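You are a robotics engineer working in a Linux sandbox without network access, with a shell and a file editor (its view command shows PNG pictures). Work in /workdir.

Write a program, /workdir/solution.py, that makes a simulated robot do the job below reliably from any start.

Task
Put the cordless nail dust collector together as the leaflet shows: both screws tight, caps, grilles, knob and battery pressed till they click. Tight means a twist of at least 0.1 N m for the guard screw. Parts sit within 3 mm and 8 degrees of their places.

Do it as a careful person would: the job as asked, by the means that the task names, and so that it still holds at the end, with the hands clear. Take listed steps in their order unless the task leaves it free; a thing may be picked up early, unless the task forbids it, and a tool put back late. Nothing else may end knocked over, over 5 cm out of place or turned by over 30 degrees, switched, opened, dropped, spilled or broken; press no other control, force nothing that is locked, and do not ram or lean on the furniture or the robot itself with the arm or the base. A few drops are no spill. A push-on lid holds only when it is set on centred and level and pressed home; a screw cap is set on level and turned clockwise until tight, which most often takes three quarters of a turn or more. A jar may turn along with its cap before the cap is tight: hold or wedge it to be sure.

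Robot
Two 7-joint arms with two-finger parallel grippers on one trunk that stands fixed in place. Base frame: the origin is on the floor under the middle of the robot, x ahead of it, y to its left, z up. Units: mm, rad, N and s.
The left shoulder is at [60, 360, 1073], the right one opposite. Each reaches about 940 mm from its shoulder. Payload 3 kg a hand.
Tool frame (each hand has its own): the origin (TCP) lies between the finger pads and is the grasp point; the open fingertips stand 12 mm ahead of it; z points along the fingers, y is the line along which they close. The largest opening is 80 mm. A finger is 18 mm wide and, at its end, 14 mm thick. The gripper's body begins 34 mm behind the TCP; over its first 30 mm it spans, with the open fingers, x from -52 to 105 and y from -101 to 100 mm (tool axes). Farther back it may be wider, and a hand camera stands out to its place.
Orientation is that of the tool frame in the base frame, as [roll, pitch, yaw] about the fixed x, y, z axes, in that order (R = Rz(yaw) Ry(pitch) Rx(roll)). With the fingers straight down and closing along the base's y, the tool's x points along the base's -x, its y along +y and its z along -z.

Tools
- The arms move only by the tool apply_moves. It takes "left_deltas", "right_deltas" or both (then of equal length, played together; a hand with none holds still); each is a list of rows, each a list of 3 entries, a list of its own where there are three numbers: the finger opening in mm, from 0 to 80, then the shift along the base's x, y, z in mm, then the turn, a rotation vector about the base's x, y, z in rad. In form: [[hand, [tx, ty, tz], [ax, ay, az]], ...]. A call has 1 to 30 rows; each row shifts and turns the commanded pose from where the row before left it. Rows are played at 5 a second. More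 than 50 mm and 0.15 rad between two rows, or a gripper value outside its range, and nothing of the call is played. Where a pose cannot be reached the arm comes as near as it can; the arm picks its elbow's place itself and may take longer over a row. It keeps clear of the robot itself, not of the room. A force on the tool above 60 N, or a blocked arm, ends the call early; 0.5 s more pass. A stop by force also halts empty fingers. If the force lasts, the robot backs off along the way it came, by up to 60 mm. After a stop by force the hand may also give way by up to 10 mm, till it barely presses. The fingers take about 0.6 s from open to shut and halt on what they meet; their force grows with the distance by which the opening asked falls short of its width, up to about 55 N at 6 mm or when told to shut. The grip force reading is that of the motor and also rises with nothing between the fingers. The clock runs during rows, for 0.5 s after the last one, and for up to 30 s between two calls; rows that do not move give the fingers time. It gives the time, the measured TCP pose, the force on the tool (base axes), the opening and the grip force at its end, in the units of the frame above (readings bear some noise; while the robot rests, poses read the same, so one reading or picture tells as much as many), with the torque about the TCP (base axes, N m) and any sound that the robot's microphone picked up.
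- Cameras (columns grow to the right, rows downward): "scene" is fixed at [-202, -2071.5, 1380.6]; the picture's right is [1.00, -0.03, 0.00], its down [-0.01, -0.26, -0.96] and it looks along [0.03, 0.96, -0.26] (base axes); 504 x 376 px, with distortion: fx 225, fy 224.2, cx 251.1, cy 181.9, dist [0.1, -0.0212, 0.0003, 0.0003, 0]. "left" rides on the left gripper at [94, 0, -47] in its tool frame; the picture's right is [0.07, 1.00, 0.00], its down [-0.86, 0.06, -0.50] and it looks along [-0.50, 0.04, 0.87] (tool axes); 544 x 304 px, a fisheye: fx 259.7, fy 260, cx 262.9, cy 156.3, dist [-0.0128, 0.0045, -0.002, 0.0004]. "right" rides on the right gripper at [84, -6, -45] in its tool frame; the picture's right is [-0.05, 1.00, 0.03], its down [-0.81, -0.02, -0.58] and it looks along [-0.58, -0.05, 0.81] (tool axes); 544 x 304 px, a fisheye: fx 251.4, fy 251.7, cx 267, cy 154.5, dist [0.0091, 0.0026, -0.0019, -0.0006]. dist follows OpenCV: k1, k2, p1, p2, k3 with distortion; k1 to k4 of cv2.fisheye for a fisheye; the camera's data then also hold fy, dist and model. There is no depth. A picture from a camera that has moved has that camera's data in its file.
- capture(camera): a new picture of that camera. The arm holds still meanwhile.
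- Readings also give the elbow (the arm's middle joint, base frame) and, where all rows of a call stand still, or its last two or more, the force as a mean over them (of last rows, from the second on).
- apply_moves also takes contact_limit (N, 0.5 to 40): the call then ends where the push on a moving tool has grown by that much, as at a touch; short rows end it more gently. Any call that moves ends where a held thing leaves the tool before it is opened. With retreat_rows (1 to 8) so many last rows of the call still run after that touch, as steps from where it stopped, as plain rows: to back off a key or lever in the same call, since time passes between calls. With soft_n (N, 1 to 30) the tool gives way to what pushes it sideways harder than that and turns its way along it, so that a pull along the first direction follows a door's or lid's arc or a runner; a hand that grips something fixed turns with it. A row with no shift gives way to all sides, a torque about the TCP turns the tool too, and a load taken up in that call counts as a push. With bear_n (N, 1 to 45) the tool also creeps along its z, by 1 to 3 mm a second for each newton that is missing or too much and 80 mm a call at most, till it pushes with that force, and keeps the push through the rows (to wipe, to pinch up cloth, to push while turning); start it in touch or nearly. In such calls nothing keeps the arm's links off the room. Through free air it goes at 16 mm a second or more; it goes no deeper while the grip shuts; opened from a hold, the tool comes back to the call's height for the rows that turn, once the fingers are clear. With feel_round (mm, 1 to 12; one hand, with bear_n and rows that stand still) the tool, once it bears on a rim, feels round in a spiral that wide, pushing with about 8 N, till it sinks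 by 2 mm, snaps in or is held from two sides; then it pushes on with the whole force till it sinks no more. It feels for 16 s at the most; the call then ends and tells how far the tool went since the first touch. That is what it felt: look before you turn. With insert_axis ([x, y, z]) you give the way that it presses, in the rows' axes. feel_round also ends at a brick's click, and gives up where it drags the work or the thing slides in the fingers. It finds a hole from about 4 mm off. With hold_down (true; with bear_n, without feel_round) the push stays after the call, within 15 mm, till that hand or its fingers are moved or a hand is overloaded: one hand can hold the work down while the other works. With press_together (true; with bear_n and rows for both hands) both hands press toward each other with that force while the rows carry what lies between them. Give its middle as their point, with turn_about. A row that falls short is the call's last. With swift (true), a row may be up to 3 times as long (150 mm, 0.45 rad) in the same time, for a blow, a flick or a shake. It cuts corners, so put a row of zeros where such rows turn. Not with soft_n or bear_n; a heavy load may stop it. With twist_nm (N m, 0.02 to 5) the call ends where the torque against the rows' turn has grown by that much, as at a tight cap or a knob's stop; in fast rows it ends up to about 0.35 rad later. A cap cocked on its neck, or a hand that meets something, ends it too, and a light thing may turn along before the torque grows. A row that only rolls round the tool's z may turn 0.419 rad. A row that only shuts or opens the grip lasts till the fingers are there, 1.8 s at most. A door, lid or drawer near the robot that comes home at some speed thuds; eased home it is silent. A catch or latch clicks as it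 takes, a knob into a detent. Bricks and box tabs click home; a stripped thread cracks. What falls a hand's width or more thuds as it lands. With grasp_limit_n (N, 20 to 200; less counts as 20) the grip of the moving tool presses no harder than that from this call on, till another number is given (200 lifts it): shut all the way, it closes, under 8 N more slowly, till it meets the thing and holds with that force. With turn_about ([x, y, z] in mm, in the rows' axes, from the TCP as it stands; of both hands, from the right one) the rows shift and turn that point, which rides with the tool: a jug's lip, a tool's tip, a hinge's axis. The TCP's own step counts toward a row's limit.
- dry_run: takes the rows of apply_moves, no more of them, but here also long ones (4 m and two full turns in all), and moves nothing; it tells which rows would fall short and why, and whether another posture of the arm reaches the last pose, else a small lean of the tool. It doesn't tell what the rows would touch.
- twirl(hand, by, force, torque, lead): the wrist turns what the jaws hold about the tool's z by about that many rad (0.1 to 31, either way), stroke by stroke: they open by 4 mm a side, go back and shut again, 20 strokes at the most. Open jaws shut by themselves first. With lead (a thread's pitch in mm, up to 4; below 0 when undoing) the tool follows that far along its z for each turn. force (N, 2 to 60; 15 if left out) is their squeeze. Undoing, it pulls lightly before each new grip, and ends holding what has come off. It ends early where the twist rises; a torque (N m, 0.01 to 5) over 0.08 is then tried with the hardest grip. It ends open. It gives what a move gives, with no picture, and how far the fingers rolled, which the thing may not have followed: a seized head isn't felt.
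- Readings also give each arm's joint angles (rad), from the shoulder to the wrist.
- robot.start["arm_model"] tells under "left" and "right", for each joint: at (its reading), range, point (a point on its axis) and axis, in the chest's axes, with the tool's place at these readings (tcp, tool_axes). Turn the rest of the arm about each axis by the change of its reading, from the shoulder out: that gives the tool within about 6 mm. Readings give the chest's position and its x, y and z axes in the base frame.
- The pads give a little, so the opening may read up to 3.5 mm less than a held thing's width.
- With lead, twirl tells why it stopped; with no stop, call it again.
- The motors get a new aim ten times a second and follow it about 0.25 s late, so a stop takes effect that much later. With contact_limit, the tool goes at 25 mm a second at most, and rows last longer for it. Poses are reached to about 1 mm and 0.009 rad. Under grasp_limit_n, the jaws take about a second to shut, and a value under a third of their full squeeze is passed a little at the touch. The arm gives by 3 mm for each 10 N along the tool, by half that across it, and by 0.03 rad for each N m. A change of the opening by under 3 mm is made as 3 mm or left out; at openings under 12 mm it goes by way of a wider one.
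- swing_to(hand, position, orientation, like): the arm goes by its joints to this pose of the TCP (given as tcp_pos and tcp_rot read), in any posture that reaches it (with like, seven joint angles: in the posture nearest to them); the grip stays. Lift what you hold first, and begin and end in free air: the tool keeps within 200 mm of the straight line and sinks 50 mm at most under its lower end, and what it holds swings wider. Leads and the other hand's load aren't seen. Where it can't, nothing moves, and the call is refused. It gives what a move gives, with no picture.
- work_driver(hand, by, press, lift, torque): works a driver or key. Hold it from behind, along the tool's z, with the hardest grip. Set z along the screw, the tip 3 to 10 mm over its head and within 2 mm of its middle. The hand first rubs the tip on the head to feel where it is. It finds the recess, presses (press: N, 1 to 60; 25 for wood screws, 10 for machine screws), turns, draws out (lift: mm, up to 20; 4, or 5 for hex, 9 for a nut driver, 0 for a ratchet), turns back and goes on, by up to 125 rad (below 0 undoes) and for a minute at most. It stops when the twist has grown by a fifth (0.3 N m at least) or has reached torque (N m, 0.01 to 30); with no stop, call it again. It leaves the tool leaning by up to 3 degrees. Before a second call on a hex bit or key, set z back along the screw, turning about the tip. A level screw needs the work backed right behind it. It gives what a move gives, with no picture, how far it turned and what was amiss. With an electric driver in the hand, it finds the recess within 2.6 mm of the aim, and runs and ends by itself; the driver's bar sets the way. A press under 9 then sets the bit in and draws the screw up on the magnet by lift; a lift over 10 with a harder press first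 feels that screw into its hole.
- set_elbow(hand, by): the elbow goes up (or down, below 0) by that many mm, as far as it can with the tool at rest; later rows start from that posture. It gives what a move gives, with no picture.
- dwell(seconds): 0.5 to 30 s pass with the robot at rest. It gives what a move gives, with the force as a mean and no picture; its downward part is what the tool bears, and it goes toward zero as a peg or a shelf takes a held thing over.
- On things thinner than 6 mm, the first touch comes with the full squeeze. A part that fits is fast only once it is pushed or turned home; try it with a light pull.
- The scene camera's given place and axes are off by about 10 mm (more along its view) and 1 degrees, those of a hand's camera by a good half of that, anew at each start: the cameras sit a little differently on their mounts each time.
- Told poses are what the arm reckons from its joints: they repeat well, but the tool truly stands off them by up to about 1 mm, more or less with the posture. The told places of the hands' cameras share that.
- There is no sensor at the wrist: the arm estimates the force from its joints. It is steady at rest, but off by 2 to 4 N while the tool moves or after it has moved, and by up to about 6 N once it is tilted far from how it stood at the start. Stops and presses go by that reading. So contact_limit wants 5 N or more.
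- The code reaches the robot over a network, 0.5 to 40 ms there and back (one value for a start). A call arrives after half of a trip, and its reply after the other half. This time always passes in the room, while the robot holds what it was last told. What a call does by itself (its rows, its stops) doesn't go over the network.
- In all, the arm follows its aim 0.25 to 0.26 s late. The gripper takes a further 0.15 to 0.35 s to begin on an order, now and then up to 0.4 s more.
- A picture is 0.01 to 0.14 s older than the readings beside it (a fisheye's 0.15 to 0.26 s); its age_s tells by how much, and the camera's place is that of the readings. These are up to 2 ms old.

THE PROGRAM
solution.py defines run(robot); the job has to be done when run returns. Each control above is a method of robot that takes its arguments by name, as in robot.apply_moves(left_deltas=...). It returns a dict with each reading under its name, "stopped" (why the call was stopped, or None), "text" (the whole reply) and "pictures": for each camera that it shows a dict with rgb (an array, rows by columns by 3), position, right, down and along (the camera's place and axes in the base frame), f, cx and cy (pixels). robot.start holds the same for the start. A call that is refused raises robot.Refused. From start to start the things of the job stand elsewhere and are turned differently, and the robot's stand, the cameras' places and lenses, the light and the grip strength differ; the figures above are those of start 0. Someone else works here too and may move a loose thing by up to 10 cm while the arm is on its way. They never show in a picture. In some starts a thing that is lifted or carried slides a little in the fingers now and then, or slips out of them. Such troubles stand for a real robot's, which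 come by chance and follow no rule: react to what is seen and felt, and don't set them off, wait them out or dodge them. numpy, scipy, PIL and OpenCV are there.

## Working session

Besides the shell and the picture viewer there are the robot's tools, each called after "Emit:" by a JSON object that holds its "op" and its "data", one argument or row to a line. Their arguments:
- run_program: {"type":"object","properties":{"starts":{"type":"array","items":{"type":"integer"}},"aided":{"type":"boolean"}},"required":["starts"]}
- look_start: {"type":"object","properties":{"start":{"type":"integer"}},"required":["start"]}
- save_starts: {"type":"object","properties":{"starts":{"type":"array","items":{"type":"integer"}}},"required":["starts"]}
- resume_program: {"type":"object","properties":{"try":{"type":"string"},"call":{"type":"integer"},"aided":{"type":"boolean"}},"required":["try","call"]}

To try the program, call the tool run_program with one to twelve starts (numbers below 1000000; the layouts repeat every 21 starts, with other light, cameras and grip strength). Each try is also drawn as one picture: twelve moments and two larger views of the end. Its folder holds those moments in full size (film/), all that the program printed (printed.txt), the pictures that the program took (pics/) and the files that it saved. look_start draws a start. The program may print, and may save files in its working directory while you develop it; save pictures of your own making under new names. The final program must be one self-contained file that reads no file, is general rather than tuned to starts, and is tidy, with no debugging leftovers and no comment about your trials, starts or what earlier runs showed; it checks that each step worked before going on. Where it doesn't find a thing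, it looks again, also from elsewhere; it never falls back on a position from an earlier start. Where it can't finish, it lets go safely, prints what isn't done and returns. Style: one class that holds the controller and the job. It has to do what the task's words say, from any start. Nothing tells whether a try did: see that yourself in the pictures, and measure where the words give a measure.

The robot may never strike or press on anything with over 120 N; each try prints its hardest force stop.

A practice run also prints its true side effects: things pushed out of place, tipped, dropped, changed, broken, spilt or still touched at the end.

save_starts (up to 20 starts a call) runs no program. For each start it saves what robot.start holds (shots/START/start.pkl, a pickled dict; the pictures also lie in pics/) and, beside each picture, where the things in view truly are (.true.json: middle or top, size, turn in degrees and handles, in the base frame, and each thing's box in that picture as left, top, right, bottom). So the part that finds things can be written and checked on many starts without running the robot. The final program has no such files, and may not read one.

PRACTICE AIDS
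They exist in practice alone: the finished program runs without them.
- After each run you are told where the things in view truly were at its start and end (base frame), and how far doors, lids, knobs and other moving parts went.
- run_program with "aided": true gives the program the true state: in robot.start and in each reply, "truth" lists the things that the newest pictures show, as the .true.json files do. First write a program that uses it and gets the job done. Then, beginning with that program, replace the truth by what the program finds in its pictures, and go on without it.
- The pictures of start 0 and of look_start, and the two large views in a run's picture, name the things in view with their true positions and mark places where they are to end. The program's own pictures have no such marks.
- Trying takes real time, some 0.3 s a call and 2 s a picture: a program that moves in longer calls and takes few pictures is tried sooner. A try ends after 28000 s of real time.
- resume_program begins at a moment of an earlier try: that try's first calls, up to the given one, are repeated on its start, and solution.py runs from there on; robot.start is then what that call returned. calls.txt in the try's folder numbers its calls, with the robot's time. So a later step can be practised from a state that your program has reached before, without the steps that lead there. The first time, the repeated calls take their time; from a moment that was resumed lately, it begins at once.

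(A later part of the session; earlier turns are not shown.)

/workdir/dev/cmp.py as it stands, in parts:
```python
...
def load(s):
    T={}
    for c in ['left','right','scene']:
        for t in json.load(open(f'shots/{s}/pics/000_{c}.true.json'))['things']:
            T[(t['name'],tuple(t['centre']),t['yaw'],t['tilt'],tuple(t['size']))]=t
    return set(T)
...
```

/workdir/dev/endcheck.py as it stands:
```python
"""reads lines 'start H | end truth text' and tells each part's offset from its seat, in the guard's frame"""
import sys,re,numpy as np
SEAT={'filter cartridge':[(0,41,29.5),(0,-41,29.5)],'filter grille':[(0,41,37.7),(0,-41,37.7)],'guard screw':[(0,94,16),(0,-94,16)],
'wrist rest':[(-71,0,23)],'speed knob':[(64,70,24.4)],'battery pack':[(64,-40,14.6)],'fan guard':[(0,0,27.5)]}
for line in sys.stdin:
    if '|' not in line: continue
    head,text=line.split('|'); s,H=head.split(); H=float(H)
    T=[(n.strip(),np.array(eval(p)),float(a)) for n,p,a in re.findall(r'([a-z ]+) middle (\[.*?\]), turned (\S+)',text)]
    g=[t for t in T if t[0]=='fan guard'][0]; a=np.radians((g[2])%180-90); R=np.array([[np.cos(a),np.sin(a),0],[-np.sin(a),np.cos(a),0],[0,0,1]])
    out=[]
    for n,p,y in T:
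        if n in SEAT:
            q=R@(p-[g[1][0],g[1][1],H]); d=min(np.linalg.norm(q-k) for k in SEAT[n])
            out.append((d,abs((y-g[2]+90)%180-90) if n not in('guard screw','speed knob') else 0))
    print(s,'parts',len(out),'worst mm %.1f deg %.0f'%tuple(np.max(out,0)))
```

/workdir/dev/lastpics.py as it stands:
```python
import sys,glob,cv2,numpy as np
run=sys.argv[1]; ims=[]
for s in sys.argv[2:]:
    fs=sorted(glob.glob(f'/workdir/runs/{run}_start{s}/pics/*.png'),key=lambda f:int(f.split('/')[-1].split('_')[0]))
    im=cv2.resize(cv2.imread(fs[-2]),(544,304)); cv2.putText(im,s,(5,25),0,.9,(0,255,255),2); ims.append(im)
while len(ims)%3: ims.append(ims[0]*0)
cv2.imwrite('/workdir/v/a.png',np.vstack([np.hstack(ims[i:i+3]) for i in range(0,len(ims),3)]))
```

```bash
cd /workdir && python3 dev/endcheck.py <<'E'
102 754 | fan guard middle [725.0, -55.0, 781.0], turned 86.0 degrees; filter cartridge middle [723.0, -97.0, 783.0], turned 86.0 degrees; filter cartridge middle [728.0, -14.0, 783.0], turned 86.0 degrees; wrist rest middle [654.0, -51.0, 777.0], turned 86.0 degrees; guard screw middle [731.0, 38.0, 770.0], turned 152.0 degrees; filter grille middle [723.0, -97.0, 792.0], turned -94.0 degrees; guard screw middle [718.0, -149.0, 770.0], turned 64.0 degrees; filter grille middle [728.0, -14.0, 792.0], turned -93.0 degrees; speed knob middle [793.0, 10.0, 778.0], turned -73.0 degrees; battery pack middle [785.0, -100.0, 768.0], turned 85.0 degrees
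103 754 | fan guard middle [730.0, -75.0, 782.0], turned -95.0 degrees; filter cartridge middle [733.0, -34.0, 784.0], turned -95.0 degrees; filter cartridge middle [727.0, -116.0, 784.0], turned -94.0 degrees; wrist rest middle [660.0, -69.0, 777.0], turned -94.0 degrees; guard screw middle [722.0, -168.0, 770.0], turned 50.0 degrees; filter grille middle [727.0, -116.0, 792.0], turned -94.0 degrees; guard screw middle [737.0, 19.0, 770.0], turned 27.0 degrees; filter grille middle [733.0, -34.0, 792.0], turned 85.0 degrees; speed knob middle [799.0, -10.0, 779.0], turned 66.0 degrees; battery pack middle [790.0, -120.0, 769.0], turned 85.0 degrees
104 764 | fan guard middle [752.0, -53.0, 791.0], turned -87.0 degrees; filter cartridge middle [750.0, -11.0, 793.0], turned -87.0 degrees; filter cartridge middle [754.0, -94.0, 793.0], turned 93.0 degrees; wrist rest middle [681.0, -57.0, 787.0], turned 93.0 degrees; guard screw middle [757.0, -147.0, 780.0], turned -100.0 degrees; filter grille middle [754.0, -94.0, 801.0], turned 93.0 degrees; hub cap middle [750.0, -12.0, 772.0], turned -75.0 degrees; guard screw middle [747.0, 41.0, 780.0], turned 127.0 degrees; filter grille middle [750.0, -11.0, 801.0], turned 93.0 degrees; speed knob middle [812.0, 20.0, 788.0], turned -120.0 degrees; battery pack middle [818.0, -90.0, 778.0], turned 92.0 degrees
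105 757 | fan guard middle [735.0, -212.0, 785.0], turned 86.0 degrees; filter cartridge middle [732.0, -253.0, 787.0], turned 86.0 degrees; filter cartridge middle [739.0, -171.0, 787.0], turned -95.0 degrees; wrist rest middle [664.0, -206.0, 780.0], turned 86.0 degrees; guard screw middle [742.0, -118.0, 773.0], turned 69.0 degrees; filter grille middle [732.0, -253.0, 795.0], turned -94.0 degrees; guard screw middle [728.0, -305.0, 773.0], turned -127.0 degrees; filter grille middle [739.0, -171.0, 795.0], turned -94.0 degrees; speed knob middle [804.0, -146.0, 782.0], turned 65.0 degrees; battery pack middle [796.0, -256.0, 772.0], turned -95.0 degrees
106 765 | fan guard middle [723.0, -40.0, 792.0], turned -88.0 degrees; filter cartridge middle [725.0, -80.0, 794.0], turned -88.0 degrees; filter cartridge middle [723.0, 2.0, 794.0], turned -88.0 degrees; wrist rest middle [652.0, -42.0, 788.0], turned -88.0 degrees; guard screw middle [726.0, -134.0, 781.0], turned -105.0 degrees; filter grille middle [725.0, -80.0, 803.0], turned -88.0 degrees; guard screw middle [721.0, 54.0, 781.0], turned -164.0 degrees; filter grille middle [723.0, 2.0, 803.0], turned -88.0 degrees; speed knob middle [785.0, 32.0, 789.0], turned -62.0 degrees; battery pack middle [789.0, -78.0, 779.0], turned 91.0 degrees
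107 759 | fan guard middle [752.0, -126.0, 787.0], turned 85.0 degrees; filter cartridge middle [748.0, -167.0, 788.0], turned 85.0 degrees; filter cartridge middle [756.0, -85.0, 788.0], turned -95.0 degrees; wrist rest middle [681.0, -119.0, 782.0], turned 84.0 degrees; guard screw middle [743.0, -220.0, 775.0], turned -110.0 degrees; filter grille middle [748.0, -167.0, 797.0], turned 85.0 degrees; guard screw middle [761.0, -33.0, 775.0], turned 55.0 degrees; filter grille middle [756.0, -85.0, 797.0], turned -95.0 degrees; speed knob middle [822.0, -63.0, 784.0], turned -13.0 degrees; battery pack middle [812.0, -172.0, 774.0], turned -96.0 degrees
E
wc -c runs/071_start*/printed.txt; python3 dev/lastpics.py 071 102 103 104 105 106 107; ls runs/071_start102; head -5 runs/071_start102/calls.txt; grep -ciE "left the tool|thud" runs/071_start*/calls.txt
```

```text
102 parts 10 worst mm 1.5 deg 1
103 parts 10 worst mm 1.3 deg 1
104 parts 10 worst mm 1.3 deg 1
105 parts 10 worst mm 1.2 deg 1
106 parts 10 worst mm 1.8 deg 1
107 parts 10 worst mm 1.3 deg 1
0 runs/071_start102/printed.txt
0 runs/071_start103/printed.txt
0 runs/071_start104/printed.txt
0 runs/071_start105/printed.txt
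0 runs/071_start106/printed.txt
0 runs/071_start107/printed.txt
0 total
calls.txt
film
film.png
pics
printed.txt
solution.py
1 2.9 s apply_moves
2 5.1 s apply_moves
3 5.1 s capture
4 13.3 s apply_moves
5 13.3 s capture
runs/071_start102/calls.txt:0
runs/071_start103/calls.txt:0
runs/071_start104/calls.txt:0
runs/071_start105/calls.txt:0
runs/071_start106/calls.txt:0
runs/071_start107/calls.txt:0
```

View /workdir/v/a.png

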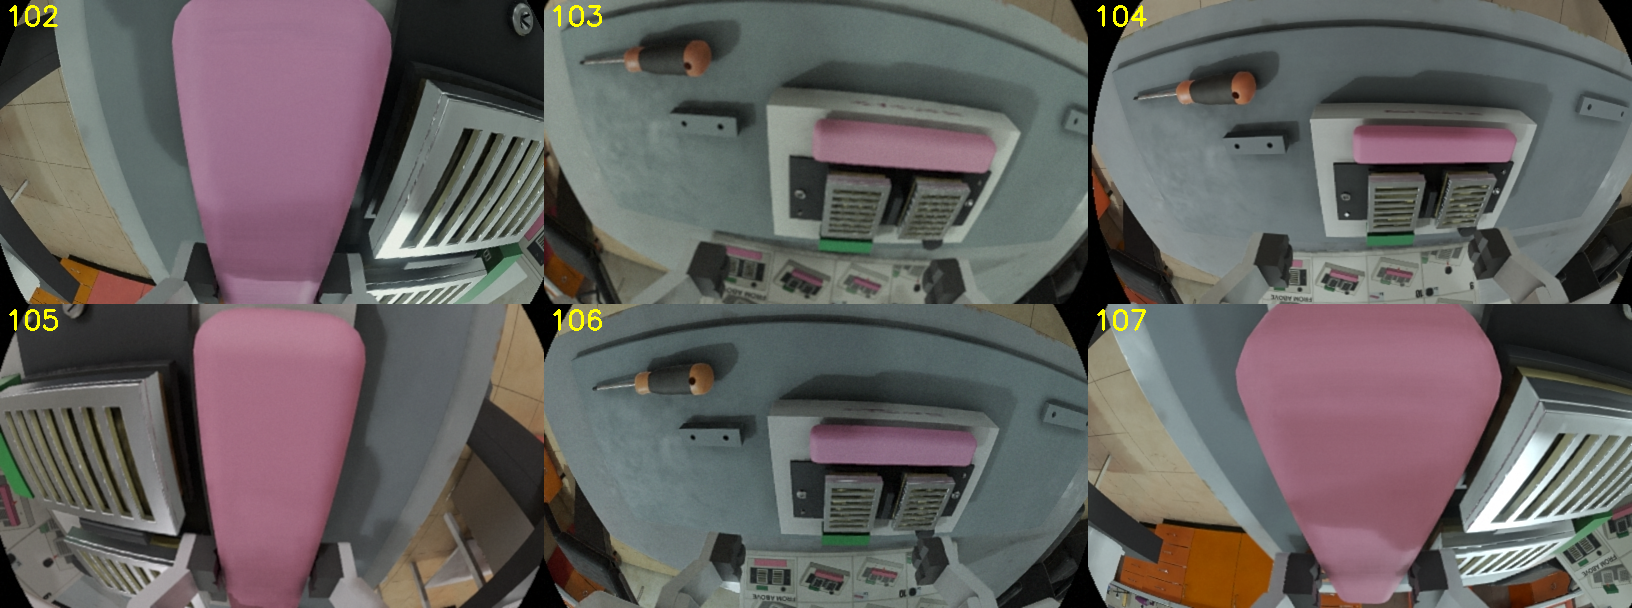

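Emit:
{"op": "run_program", "data": {
  "starts": [108,109,110,112,119,195]
}}

```text
start 108: the program ran to its end; ended at 1575 s after 855 calls; force stops 0; side effects: none; picture: runs/072_start108/film.png
truly, at the start (base frame, mm): fan guard middle [829.0, 135.0, 749.0], turned 89.0 degrees; fan wheel middle [708.0, 255.0, 746.0], turned -27.0 degrees; filter cartridge middle [816.0, -457.0, 747.0], turned -66.0 degrees; fan wheel middle [731.0, 170.0, 746.0], turned 7.0 degrees; filter cartridge middle [670.0, -454.0, 747.0], turned -174.0 degrees; wrist rest middle [623.0, 182.0, 756.0], turned 125.0 degrees; hub cap middle [582.0, 73.0, 742.0], turned -62.0 degrees; filter grille middle [888.0, -542.0, 743.0], turned -93.0 degrees; hub cap middle [635.0, -303.0, 742.0], turned -128.0 degrees; guard screw middle [584.0, -81.0, 742.0], turned -7.0 degrees; filter grille middle [808.0, -337.0, 743.0], turned -125.0 degrees; speed knob middle [583.0, -50.0, 745.0], turned -144.0 degrees; battery pack middle [588.0, -261.0, 747.0], turned 166.0 degrees; cross screwdriver middle [611.0, -434.0, 753.0], turned -90.0 degrees
truly, at the end (base frame, mm): fan guard middle [739.0, -145.0, 791.0], turned 90.0 degrees; filter cartridge middle [739.0, -186.0, 793.0], turned -90.0 degrees; filter cartridge middle [740.0, -103.0, 793.0], turned -90.0 degrees; wrist rest middle [668.0, -144.0, 787.0], turned 90.0 degrees; guard screw middle [739.0, -51.0, 780.0], turned 31.0 degrees; filter grille middle [739.0, -186.0, 802.0], turned -90.0 degrees; guard screw middle [739.0, -239.0, 780.0], turned -114.0 degrees; filter grille middle [740.0, -103.0, 802.0], turned -90.0 degrees; speed knob middle [803.0, -75.0, 788.0], turned -113.0 degrees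; battery pack middle [803.0, -185.0, 778.0], turned -90.0 degrees; cross screwdriver middle [615.0, -433.0, 753.0], turned -90.0 degrees

start 109: the program ran to its end; ended at 1338 s after 805 calls; force stops 0; side effects: none; picture: runs/072_start109/film.png
truly, at the start (base frame, mm): fan guard middle [859.0, 193.0, 751.0], turned -69.0 degrees; fan wheel middle [659.0, 290.0, 748.0], turned 146.0 degrees; filter cartridge middle [841.0, -332.0, 749.0], turned 27.0 degrees; fan wheel middle [577.0, 27.0, 748.0], turned -9.0 degrees; filter cartridge middle [821.0, -425.0, 749.0], turned 81.0 degrees; wrist rest middle [583.0, 198.0, 756.0], turned 80.0 degrees; hub cap middle [575.0, -86.0, 744.0], turned -113.0 degrees; guard screw middle [676.0, -454.0, 744.0], turned -76.0 degrees; filter grille middle [839.0, -522.0, 745.0], turned 163.0 degrees; hub cap middle [728.0, 240.0, 744.0], turned 120.0 degrees; guard screw middle [674.0, -417.0, 744.0], turned -62.0 degrees; filter grille middle [647.0, -557.0, 745.0], turned 18.0 degrees; speed knob middle [882.0, -39.0, 747.0], turned 137.0 degrees; battery pack middle [726.0, -435.0, 749.0], turned -102.0 degrees; cross screwdriver middle [603.0, -418.0, 755.0], turned -92.0 degrees; dust collector housing middle [733.0, -132.0, 766.0], turned -92.0 degrees
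truly, at the end (base frame, mm): fan guard middle [742.0, -133.0, 793.0], turned -92.0 degrees; filter cartridge middle [743.0, -91.0, 795.0], turned 88.0 degrees; filter cartridge middle [742.0, -174.0, 795.0], turned 88.0 degrees; wrist rest middle [671.0, -130.0, 789.0], turned 89.0 degrees; guard screw middle [739.0, -226.0, 782.0], turned -107.0 degrees; filter grille middle [743.0, -91.0, 804.0], turned 88.0 degrees; guard screw middle [745.0, -39.0, 782.0], turned 38.0 degrees; filter grille middle [742.0, -174.0, 804.0], turned -92.0 degrees; speed knob middle [808.0, -64.0, 790.0], turned -1.0 degrees; battery pack middle [805.0, -174.0, 781.0], turned -91.0 degrees; cross screwdriver middle [610.0, -419.0, 755.0], turned -92.0 degrees

start 110: the program ran to its end; ended at 1369 s after 804 calls; force stops 0; side effects: none; picture: runs/072_start110/film.png
truly, at the start (base frame, mm): fan guard middle [858.0, 258.0, 752.0], turned -177.0 degrees; fan wheel middle [678.0, 312.0, 749.0], turned -41.0 degrees; filter cartridge middle [851.0, -279.0, 750.0], turned -143.0 degrees; fan wheel middle [721.0, 169.0, 749.0], turned -64.0 degrees; filter cartridge middle [884.0, -379.0, 750.0], turned -143.0 degrees; wrist rest middle [609.0, 205.0, 759.0], turned 128.0 degrees; hub cap middle [781.0, 90.0, 745.0], turned 175.0 degrees; filter grille middle [902.0, -491.0, 746.0], turned 89.0 degrees; hub cap middle [550.0, 219.0, 745.0], turned -138.0 degrees; filter grille middle [775.0, -459.0, 746.0], turned -37.0 degrees; speed knob middle [614.0, -189.0, 748.0], turned 161.0 degrees; battery pack middle [772.0, -341.0, 750.0], turned 138.0 degrees; cross screwdriver middle [651.0, -381.0, 756.0], turned -85.0 degrees; dust collector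 housing middle [745.0, -82.0, 767.0], turned -85.0 degrees; dust collector board middle [740.0, -82.0, 742.0], turned -85.0 degrees
truly, at the end (base frame, mm): fan guard middle [750.0, -81.0, 794.0], turned -85.0 degrees; filter cartridge middle [747.0, -40.0, 796.0], turned -85.0 degrees; filter cartridge middle [755.0, -122.0, 796.0], turned -84.0 degrees; wrist rest middle [679.0, -88.0, 790.0], turned 95.0 degrees; guard screw middle [759.0, -175.0, 783.0], turned -145.0 degrees; filter grille middle [755.0, -122.0, 805.0], turned 96.0 degrees; guard screw middle [741.0, 12.0, 783.0], turned 73.0 degrees; filter grille middle [747.0, -40.0, 805.0], turned -85.0 degrees; speed knob middle [807.0, -6.0, 791.0], turned -173.0 degrees; battery pack middle [818.0, -115.0, 781.0], turned 96.0 degrees; cross screwdriver middle [656.0, -383.0, 756.0], turned -85.0 degrees

start 112: the program ran to its end; ended at 1418 s after 843 calls; force stops 0; side effects: none; picture: runs/072_start112/film.png
truly, at the start (base frame, mm): fan guard middle [829.0, 283.0, 742.0], turned 128.0 degrees; fan wheel middle [688.0, 317.0, 739.0], turned -173.0 degrees; filter cartridge middle [838.0, -253.0, 740.0], turned -109.0 degrees; fan wheel middle [707.0, 224.0, 739.0], turned 7.0 degrees; filter cartridge middle [812.0, -385.0, 740.0], turned -34.0 degrees; wrist rest middle [522.0, 245.0, 735.0], turned 97.0 degrees; hub cap middle [599.0, -27.0, 735.0], turned -106.0 degrees; guard screw middle [587.0, -90.0, 734.0], turned 50.0 degrees; filter grille middle [813.0, -481.0, 735.0], turned -85.0 degrees; hub cap middle [702.0, 88.0, 735.0], turned 120.0 degrees; filter grille middle [692.0, -457.0, 735.0], turned -8.0 degrees; speed knob middle [641.0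, -392.0, 738.0], turned 106.0 degrees; battery pack middle [584.0, -210.0, 740.0], turned -180.0 degrees; dust collector housing middle [723.0, -80.0, 756.0], turned -90.0 degrees; cross screwdriver middle [602.0, -369.0, 745.0], turned -90.0 degrees; dust collector board middle [718.0, -80.0, 732.0], turned -90.0 degrees
truly, at the end (base frame, mm): fan guard middle [729.0, -79.0, 784.0], turned 90.0 degrees; filter cartridge middle [730.0, -38.0, 786.0], turned -90.0 degrees; filter cartridge middle [730.0, -120.0, 786.0], turned 90.0 degrees; wrist rest middle [658.0, -79.0, 779.0], turned -90.0 degrees; guard screw middle [729.0, 15.0, 772.0], turned 57.0 degrees; filter grille middle [730.0, -120.0, 794.0], turned -90.0 degrees; guard screw middle [729.0, -173.0, 772.0], turned -94.0 degrees; filter grille middle [730.0, -38.0, 794.0], turned -90.0 degrees; speed knob middle [793.0, -9.0, 781.0], turned 156.0 degrees; battery pack middle [793.0, -119.0, 771.0], turned 90.0 degrees; cross screwdriver middle [606.0, -369.0, 745.0], turned -90.0 degrees

start 119: the program ran to its end; ended at 1498 s after 898 calls; force stops 1, the hardest at 60 N; side effects: none; picture: runs/072_start119/film.png
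truly, at the start (base frame, mm): fan guard middle [856.0, 222.0, 745.0], turned 94.0 degrees; fan wheel middle [713.0, 308.0, 742.0], turned 117.0 degrees; filter cartridge middle [863.0, -275.0, 742.0], turned -179.0 degrees; fan wheel middle [724.0, 213.0, 742.0], turned 133.0 degrees; filter cartridge middle [901.0, -369.0, 742.0], turned -69.0 degrees; wrist rest middle [637.0, 229.0, 751.0], turned 94.0 degrees; hub cap middle [762.0, 368.0, 738.0], turned -87.0 degrees; guard screw middle [664.0, -227.0, 737.0], turned -170.0 degrees; filter grille middle [881.0, -464.0, 738.0], turned -152.0 degrees; hub cap middle [598.0, 121.0, 738.0], turned 67.0 degrees; guard screw middle [630.0, -183.0, 737.0], turned -41.0 degrees; filter grille middle [785.0, -251.0, 738.0], turned -174.0 degrees; speed knob middle [727.0, -338.0, 741.0], turned -173.0 degrees; battery pack middle [612.0, -65.0, 743.0], turned 63.0 degrees; cross screwdriver middle [674.0, -370.0, 748.0], turned -86.0 degrees; dust collector housing middle [771.0, -71.0, 759.0], turned -86.0 degrees
truly, at the end (base frame, mm): fan guard middle [776.0, -73.0, 787.0], turned 94.0 degrees; filter cartridge middle [774.0, -32.0, 788.0], turned -86.0 degrees; filter cartridge middle [780.0, -114.0, 788.0], turned -85.0 degrees; wrist rest middle [706.0, -78.0, 782.0], turned 94.0 degrees; guard screw middle [783.0, -166.0, 775.0], turned -156.0 degrees; filter grille middle [774.0, -32.0, 797.0], turned 94.0 degrees; guard screw middle [769.0, 21.0, 775.0], turned 10.0 degrees; filter grille middle [780.0, -114.0, 797.0], turned 95.0 degrees; speed knob middle [835.0, 2.0, 784.0], turned 128.0 degrees; battery pack middle [843.0, -108.0, 774.0], turned -86.0 degrees; cross screwdriver middle [674.0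, -372.0, 748.0], turned -86.0 degrees

start 195: the program ran to its end; ended at 1511 s after 620 calls; force stops 0; side effects: none; picture: runs/072_start195/film.png
truly, at the start (base frame, mm): fan guard middle [797.0, 142.0, 752.0], turned 85.0 degrees; fan wheel middle [717.0, 307.0, 749.0], turned 20.0 degrees; filter cartridge middle [808.0, -310.0, 750.0], turned -176.0 degrees; fan wheel middle [561.0, 3.0, 749.0], turned -66.0 degrees; filter cartridge middle [787.0, -422.0, 750.0], turned -79.0 degrees; wrist rest middle [563.0, 181.0, 757.0], turned 94.0 degrees; filter grille middle [817.0, -501.0, 746.0], turned -96.0 degrees; hub cap middle [577.0, -184.0, 745.0], turned -154.0 degrees; guard screw middle [744.0, -513.0, 744.0], turned -2.0 degrees; filter grille middle [698.0, -564.0, 746.0], turned 49.0 degrees; speed knob middle [720.0, -316.0, 748.0], turned 159.0 degrees; battery pack middle [786.0, -565.0, 750.0], turned 164.0 degrees; cross screwdriver middle [587.0, -417.0, 756.0], turned -91.0 degrees; dust collector housing middle [714.0, -130.0, 767.0], turned -91.0 degrees; dust collector board middle [709.0, -130.0, 742.0], turned -91.0 degrees
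truly, at the end (base frame, mm): fan guard middle [721.0, -128.0, 794.0], turned 90.0 degrees; fan wheel middle [721.0, -87.0, 761.0], turned 27.0 degrees; filter cartridge middle [814.0, -306.0, 750.0], turned -176.0 degrees; fan wheel middle [720.0, -170.0, 761.0], turned -103.0 degrees; filter cartridge middle [795.0, -419.0, 750.0], turned -78.0 degrees; wrist rest middle [681.0, -447.0, 757.0], turned 60.0 degrees; hub cap middle [721.0, -88.0, 776.0], turned 53.0 degrees; guard screw middle [885.0, -47.0, 732.0], turned -74.0 degrees; filter grille middle [828.0, -497.0, 746.0], turned -95.0 degrees; hub cap middle [720.0, -170.0, 776.0], turned 155.0 degrees; guard screw middle [721.0, -35.0, 783.0], turned 67.0 degrees; filter grille middle [709.0, -563.0, 746.0], turned 50.0 degrees; speed knob middle [726.0, -313.0, 748.0], turned 160.0 degrees; battery pack middle [796.0, -562.0, 750.0], turned 165.0 degrees; cross screwdriver middle [594.0, -417.0, 756.0], turned -90.0 degrees
Stopped because a screw is nowhere to be seen. Not done: fit screw 2, tighten the screws, lay the screwdriver back, fit filter 1, fit filter 2, fit grille 1, fit grille 2, fit battery 1, fit knob 1, fit rest 1
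```

```bash
cd /workdir && python3 dev/endcheck.py <<'E'
108 764 | fan guard middle [739.0, -145.0, 791.0], turned 90.0 degrees; filter cartridge middle [739.0, -186.0, 793.0], turned -90.0 degrees; filter cartridge middle [740.0, -103.0, 793.0], turned -90.0 degrees; wrist rest middle [668.0, -144.0, 787.0], turned 90.0 degrees; guard screw middle [739.0, -51.0, 780.0], turned 31.0 degrees; filter grille middle [739.0, -186.0, 802.0], turned -90.0 degrees; guard screw middle [739.0, -239.0, 780.0], turned -114.0 degrees; filter grille middle [740.0, -103.0, 802.0], turned -90.0 degrees; speed knob middle [803.0, -75.0, 788.0], turned -113.0 degrees; battery pack middle [803.0, -185.0, 778.0], turned -90.0 degrees
109 766 | fan guard middle [742.0, -133.0, 793.0], turned -92.0 degrees; filter cartridge middle [743.0, -91.0, 795.0], turned 88.0 degrees; filter cartridge middle [742.0, -174.0, 795.0], turned 88.0 degrees; wrist rest middle [671.0, -130.0, 789.0], turned 89.0 degrees; guard screw middle [739.0, -226.0, 782.0], turned -107.0 degrees; filter grille middle [743.0, -91.0, 804.0], turned 88.0 degrees; guard screw middle [745.0, -39.0, 782.0], turned 38.0 degrees; filter grille middle [742.0, -174.0, 804.0], turned -92.0 degrees; speed knob middle [808.0, -64.0, 790.0], turned -1.0 degrees; battery pack middle [805.0, -174.0, 781.0], turned -91.0 degrees
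110 767 | fan guard middle [750.0, -81.0, 794.0], turned -85.0 degrees; filter cartridge middle [747.0, -40.0, 796.0], turned -85.0 degrees; filter cartridge middle [755.0, -122.0, 796.0], turned -84.0 degrees; wrist rest middle [679.0, -88.0, 790.0], turned 95.0 degrees; guard screw middle [759.0, -175.0, 783.0], turned -145.0 degrees; filter grille middle [755.0, -122.0, 805.0], turned 96.0 degrees; guard screw middle [741.0, 12.0, 783.0], turned 73.0 degrees; filter grille middle [747.0, -40.0, 805.0], turned -85.0 degrees; speed knob middle [807.0, -6.0, 791.0], turned -173.0 degrees; battery pack middle [818.0, -115.0, 781.0], turned 96.0 degrees
112 756 | fan guard middle [729.0, -79.0, 784.0], turned 90.0 degrees; filter cartridge middle [730.0, -38.0, 786.0], turned -90.0 degrees; filter cartridge middle [730.0, -120.0, 786.0], turned 90.0 degrees; wrist rest middle [658.0, -79.0, 779.0], turned -90.0 degrees; guard screw middle [729.0, 15.0, 772.0], turned 57.0 degrees; filter grille middle [730.0, -120.0, 794.0], turned -90.0 degrees; guard screw middle [729.0, -173.0, 772.0], turned -94.0 degrees; filter grille middle [730.0, -38.0, 794.0], turned -90.0 degrees; speed knob middle [793.0, -9.0, 781.0], turned 156.0 degrees; battery pack middle [793.0, -119.0, 771.0], turned 90.0 degrees
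119 759 | fan guard middle [776.0, -73.0, 787.0], turned 94.0 degrees; filter cartridge middle [774.0, -32.0, 788.0], turned -86.0 degrees; filter cartridge middle [780.0, -114.0, 788.0], turned -85.0 degrees; wrist rest middle [706.0, -78.0, 782.0], turned 94.0 degrees; guard screw middle [783.0, -166.0, 775.0], turned -156.0 degrees; filter grille middle [774.0, -32.0, 797.0], turned 94.0 degrees; guard screw middle [769.0, 21.0, 775.0], turned 10.0 degrees; filter grille middle [780.0, -114.0, 797.0], turned 95.0 degrees; speed knob middle [835.0, 2.0, 784.0], turned 128.0 degrees; battery pack middle [843.0, -108.0, 774.0], turned -86.0 degrees
E
wc -c runs/072_start*/printed.txt; cmp solution.py dev/final_071.py && echo same; cat dev/t53.py; ls runs/072_start195/pics | head -8; ls runs/072_start195/pics | wc -l; python3 dev/lastpics.py 072 108 109 110 112 119 195
```

```text
108 parts 10 worst mm 1.5 deg 0
109 parts 10 worst mm 1.5 deg 1
110 parts 10 worst mm 1.5 deg 1
112 parts 10 worst mm 1.1 deg 0
119 parts 10 worst mm 1.2 deg 1
  0 runs/072_start108/printed.txt
  0 runs/072_start109/printed.txt
  0 runs/072_start110/printed.txt
  0 runs/072_start112/printed.txt
  0 runs/072_start119/printed.txt
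210 runs/072_start195/printed.txt
210 total
same
"""list the pictures of a final run: t53.py run from to"""
import sys,json,glob,numpy as np
d='/workdir/runs/'+sys.argv[1]; caps=[l.split() for l in open(d+'/calls.txt') if 'capture' in l]
fs=sorted(glob.glob(d+'/pics/*.json'),key=lambda f:int(f.split('/')[-1].split('_')[0]))[3:]
out=[]
for c,f in zip(caps,fs):
    j=json.load(open(f)); p=np.array(j['position']); a=np.array(j['along']); q=p+a*(745-p[2])/a[2]
    if int(sys.argv[2])<=int(c[0])<=int(sys.argv[3]): out.append('%s:%s(%.0f,%.0f;z%.0f)'%(c[0],f.split('/')[-1][:5],q[0],q[1],p[2]))
print(len(caps),len(fs),' '.join(out))
000_left.json
000_left.png
000_right.json
000_right.png
000_scene.json
000_scene.png
004_right.json
004_right.png
390
```

View /workdir/v/a.png

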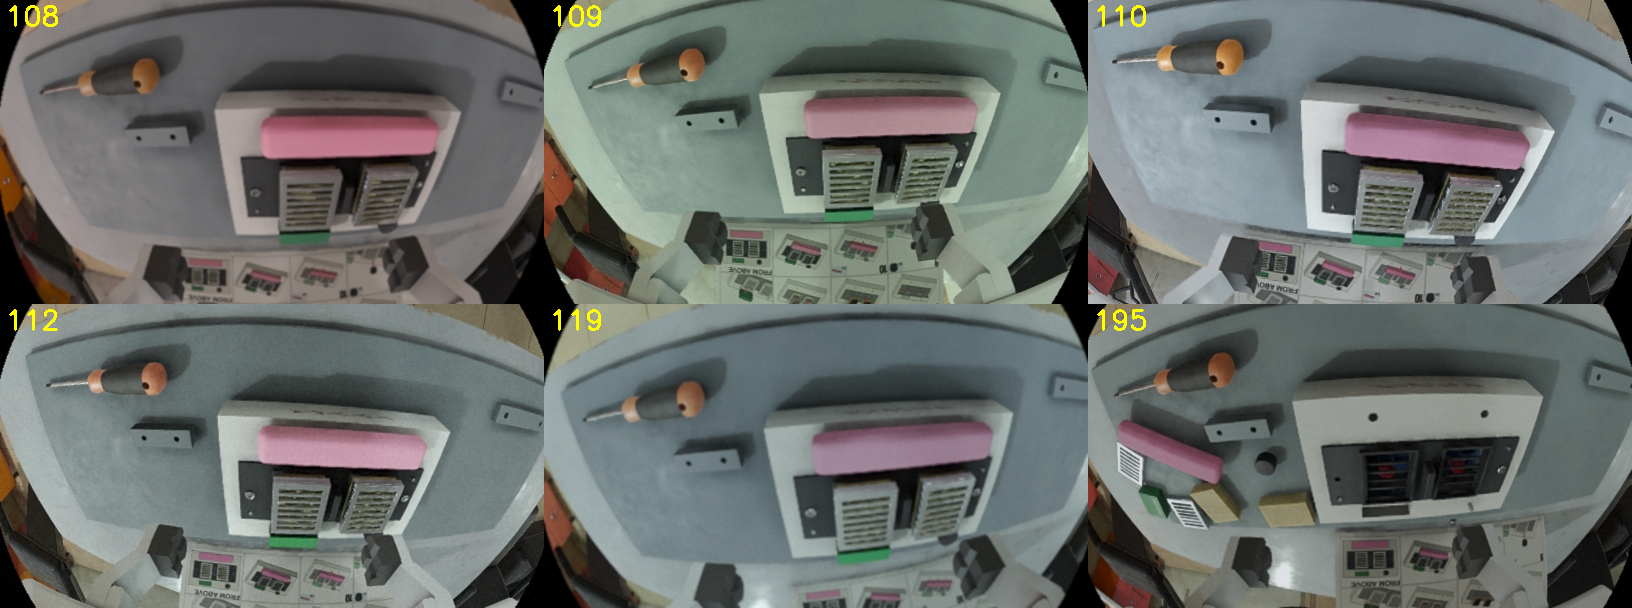

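```bash
cd /workdir && python3 dev/t53.py 072_start195 0 110; cat > dev/t70.py <<'E'
"""finds the re-surveys (pictures repeating the first survey's camera attitudes) in final runs"""
import sys,json,glob,numpy as np
for d in sorted(glob.glob('/workdir/runs/07[12]_start*')):
    caps=[l.split() for l in open(d+'/calls.txt') if 'capture' in l]
    fs=sorted(glob.glob(d+'/pics/*.json'),key=lambda f:int(f.split('/')[-1].split('_')[0]))[3:]
    J=[json.load(open(f)) for f in fs]; A=np.array([j['along']+j['right'] for j in J]); ref=A[2:7]
    hits=[i for i in range(7,len(A)-4) if np.abs(A[i:i+5]-ref).max()<.12]
    print(d[-12:],len(fs),[(caps[i][0],fs[i].split('/')[-1][:3]) for i in hits])
E
python3 dev/t70.py
```

```text
192 192 3:004_r(762,-133;z1103) 5:007_r(720,-276;z1072) 7:009_r(655,-483;z997) 9:012_r(648,-233;z978) 11:014_r(716,-141;z970) 13:017_r(780,-233;z979) 15:019_r(770,-484;z1000) 21:027_l(733,0;z1077) 23:030_l(674,220;z1001) 25:032_l(656,-29;z982) 27:035_l(687,-110;z974) 29:037_l(775,-16;z982) 31:040_l(776,236;z1003) 38:050_r(866,-79;z891) 40:052_r(865,-19;z890) 42:055_r(773,-471;z859) 44:057_r(797,-526;z865) 47:061_l(668,136;z931) 49:063_l(466,100;z931) 52:067_r(562,172;z845) 84:105_r(609,-198;z988) 86:107_r(612,-108;z988) 88:109_r(441,60;z882) 90:111_r(505,22;z882) 92:114_r(450,-8;z839) 97:119_r(623,-155;z874) 99:121_r(609,-170;z849) 104:127_r(605,-174;z842) 107:130_l(659,326;z879) 109:132_l(633,256;z879)
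071_start102 166 [('206', '236'), ('682', '732')]
071_start103 180 [('184', '212'), ('378', '418'), ('858', '911')]
071_start104 136 []
071_start105 132 []
071_start106 146 [('418', '460')]
071_start107 134 [('496', '540')]
072_start108 158 [('740', '793'), ('781', '836')]
072_start109 130 []
072_start110 124 []
072_start112 135 []
072_start119 146 [('350', '390')]
072_start195 192 [('323', '362'), ('372', '416'), ('446', '493'), ('480', '528'), ('528', '578')]
```

```bash
cd /workdir && cat > dev/t71.py <<'E'
import sys,json,glob,numpy as np,cv2
rows=[]
for d in sorted(glob.glob('/workdir/runs/07[12]_start*')):
    if d.endswith('195'): continue
    caps=[l.split() for l in open(d+'/calls.txt') if 'capture' in l]
    fs=sorted(glob.glob(d+'/pics/*.json'),key=lambda f:int(f.split('/')[-1].split('_')[0]))[3:]
    J=[json.load(open(f)) for f in fs]; A=np.array([j['along']+j['right'] for j in J]); ref=A[2:7]; lref=A[8:13]
    for i in [i for i in range(7,len(A)-4) if np.abs(A[i:i+5]-ref).max()<.12]:
        b=i-5 if np.abs(A[i-5:i]-lref).max()<.12 else i
        ims=[]
        for k in (b-3,b-2,b-1,b+11):
            im=cv2.resize(cv2.imread(fs[k][:-4]+'png'),(408,228)); cv2.putText(im,d[-3:]+' call '+caps[k][0]+(' (survey %s)'%caps[b][0] if k==b-1 else ''),(4,18),0,.55,(0,255,255),2); ims.append(im)
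        rows.append(np.hstack(ims))
cv2.imwrite('v/a.png',np.vstack(rows[:5])); cv2.imwrite('v/b.png',np.vstack(rows[5:]))
d='/workdir/runs/072_start195/pics/'
cv2.imwrite('v/c.png',np.hstack([cv2.imread(d+n+'_right.png') for n in ('050','052','107')]))
E
python3 dev/t71.py
```

```text
(no output)
```

View /workdir/v/a.png

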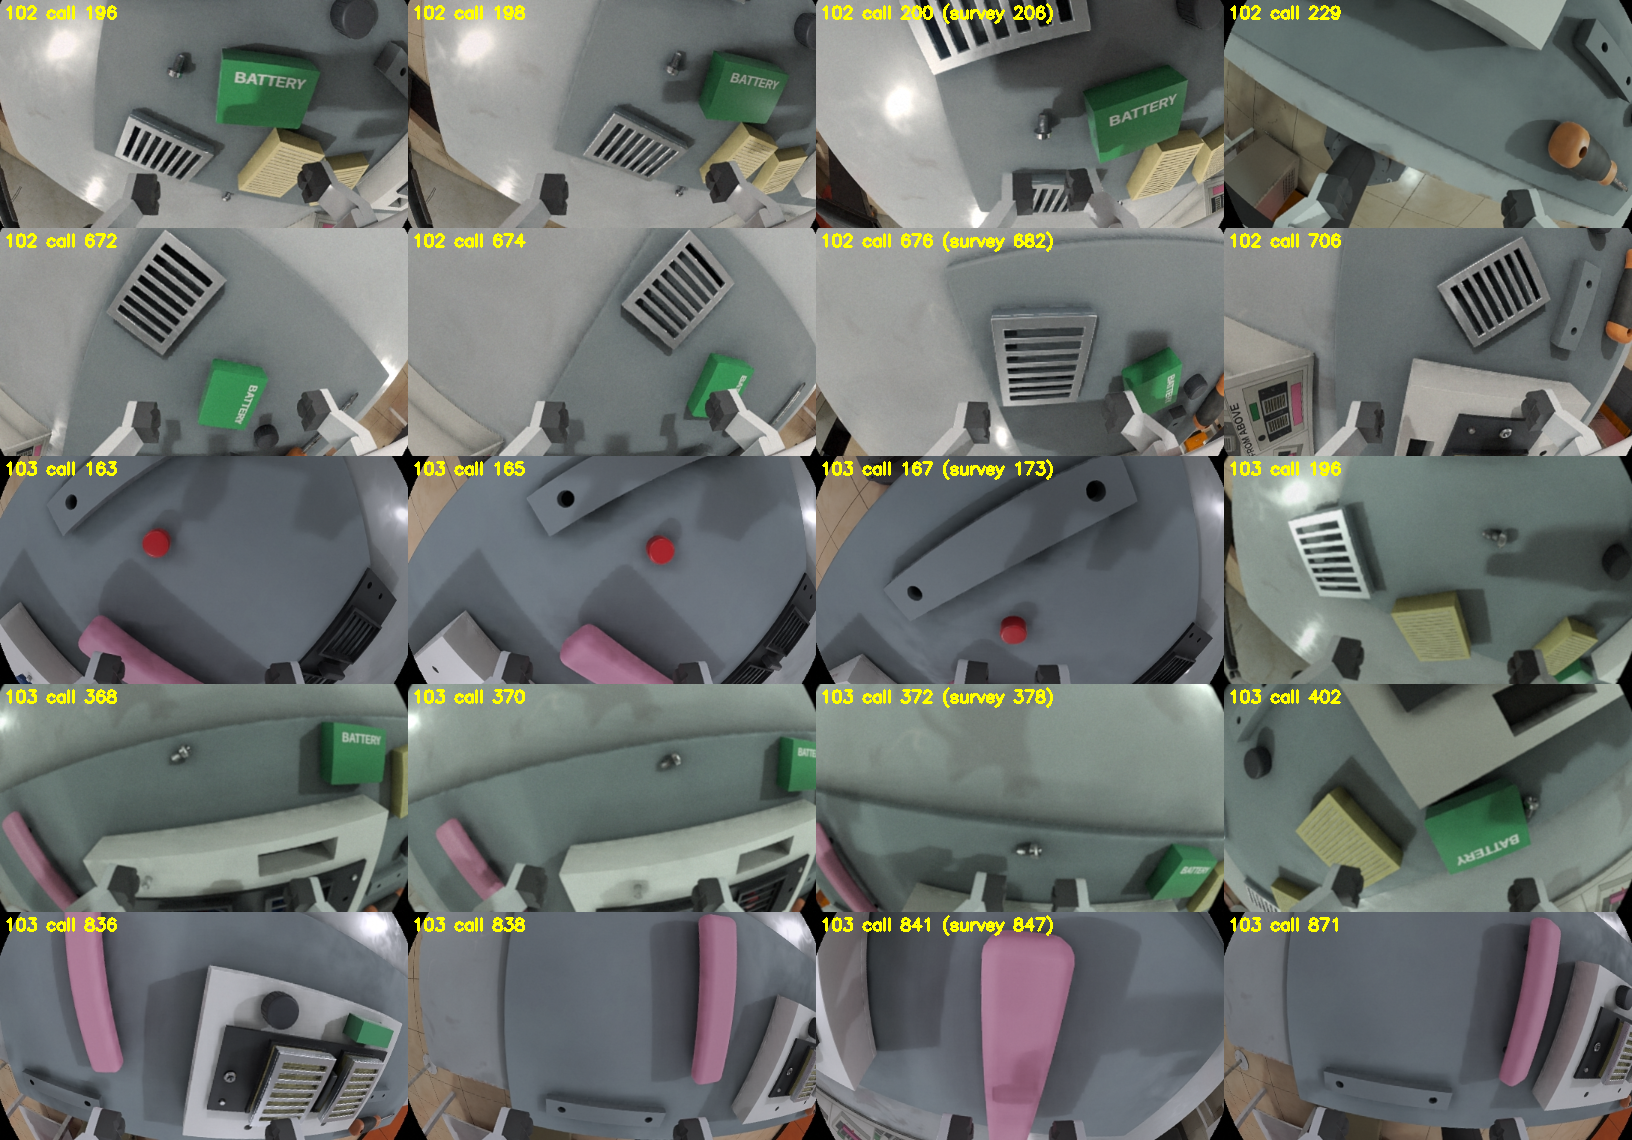

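View /workdir/v/b.png

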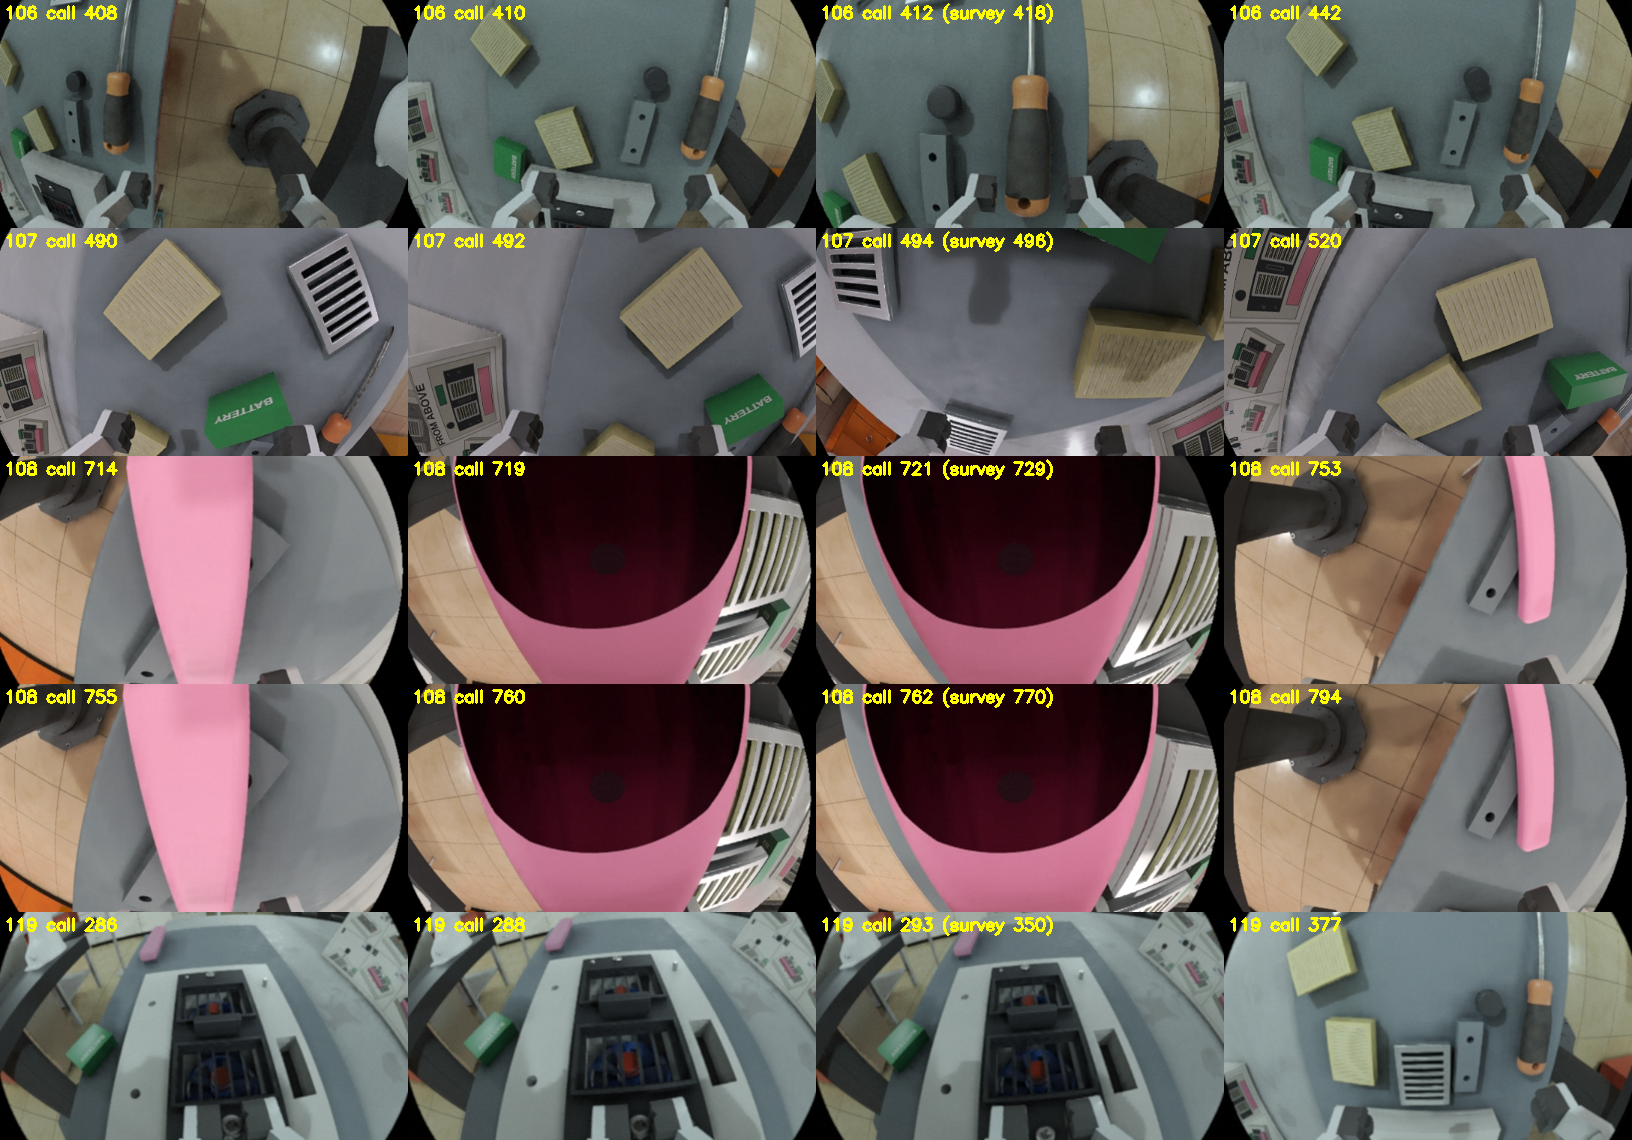

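View /workdir/v/c.png

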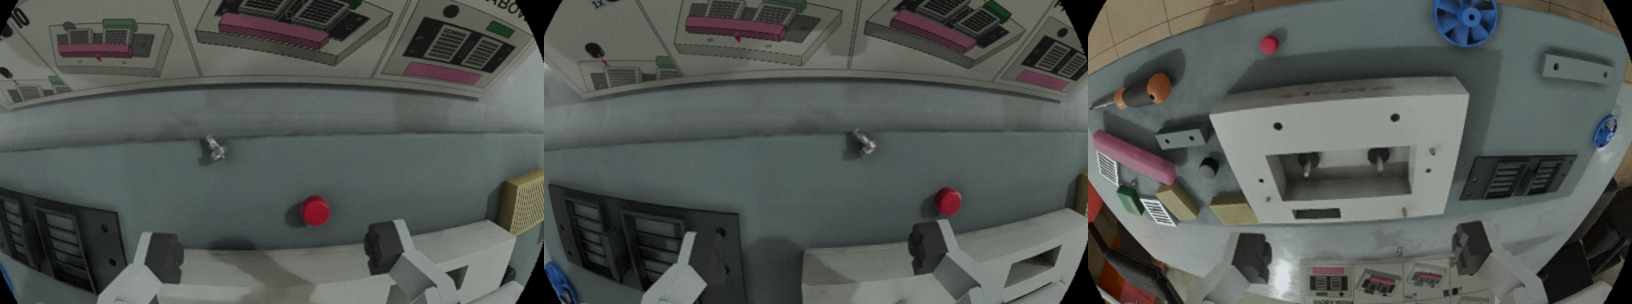

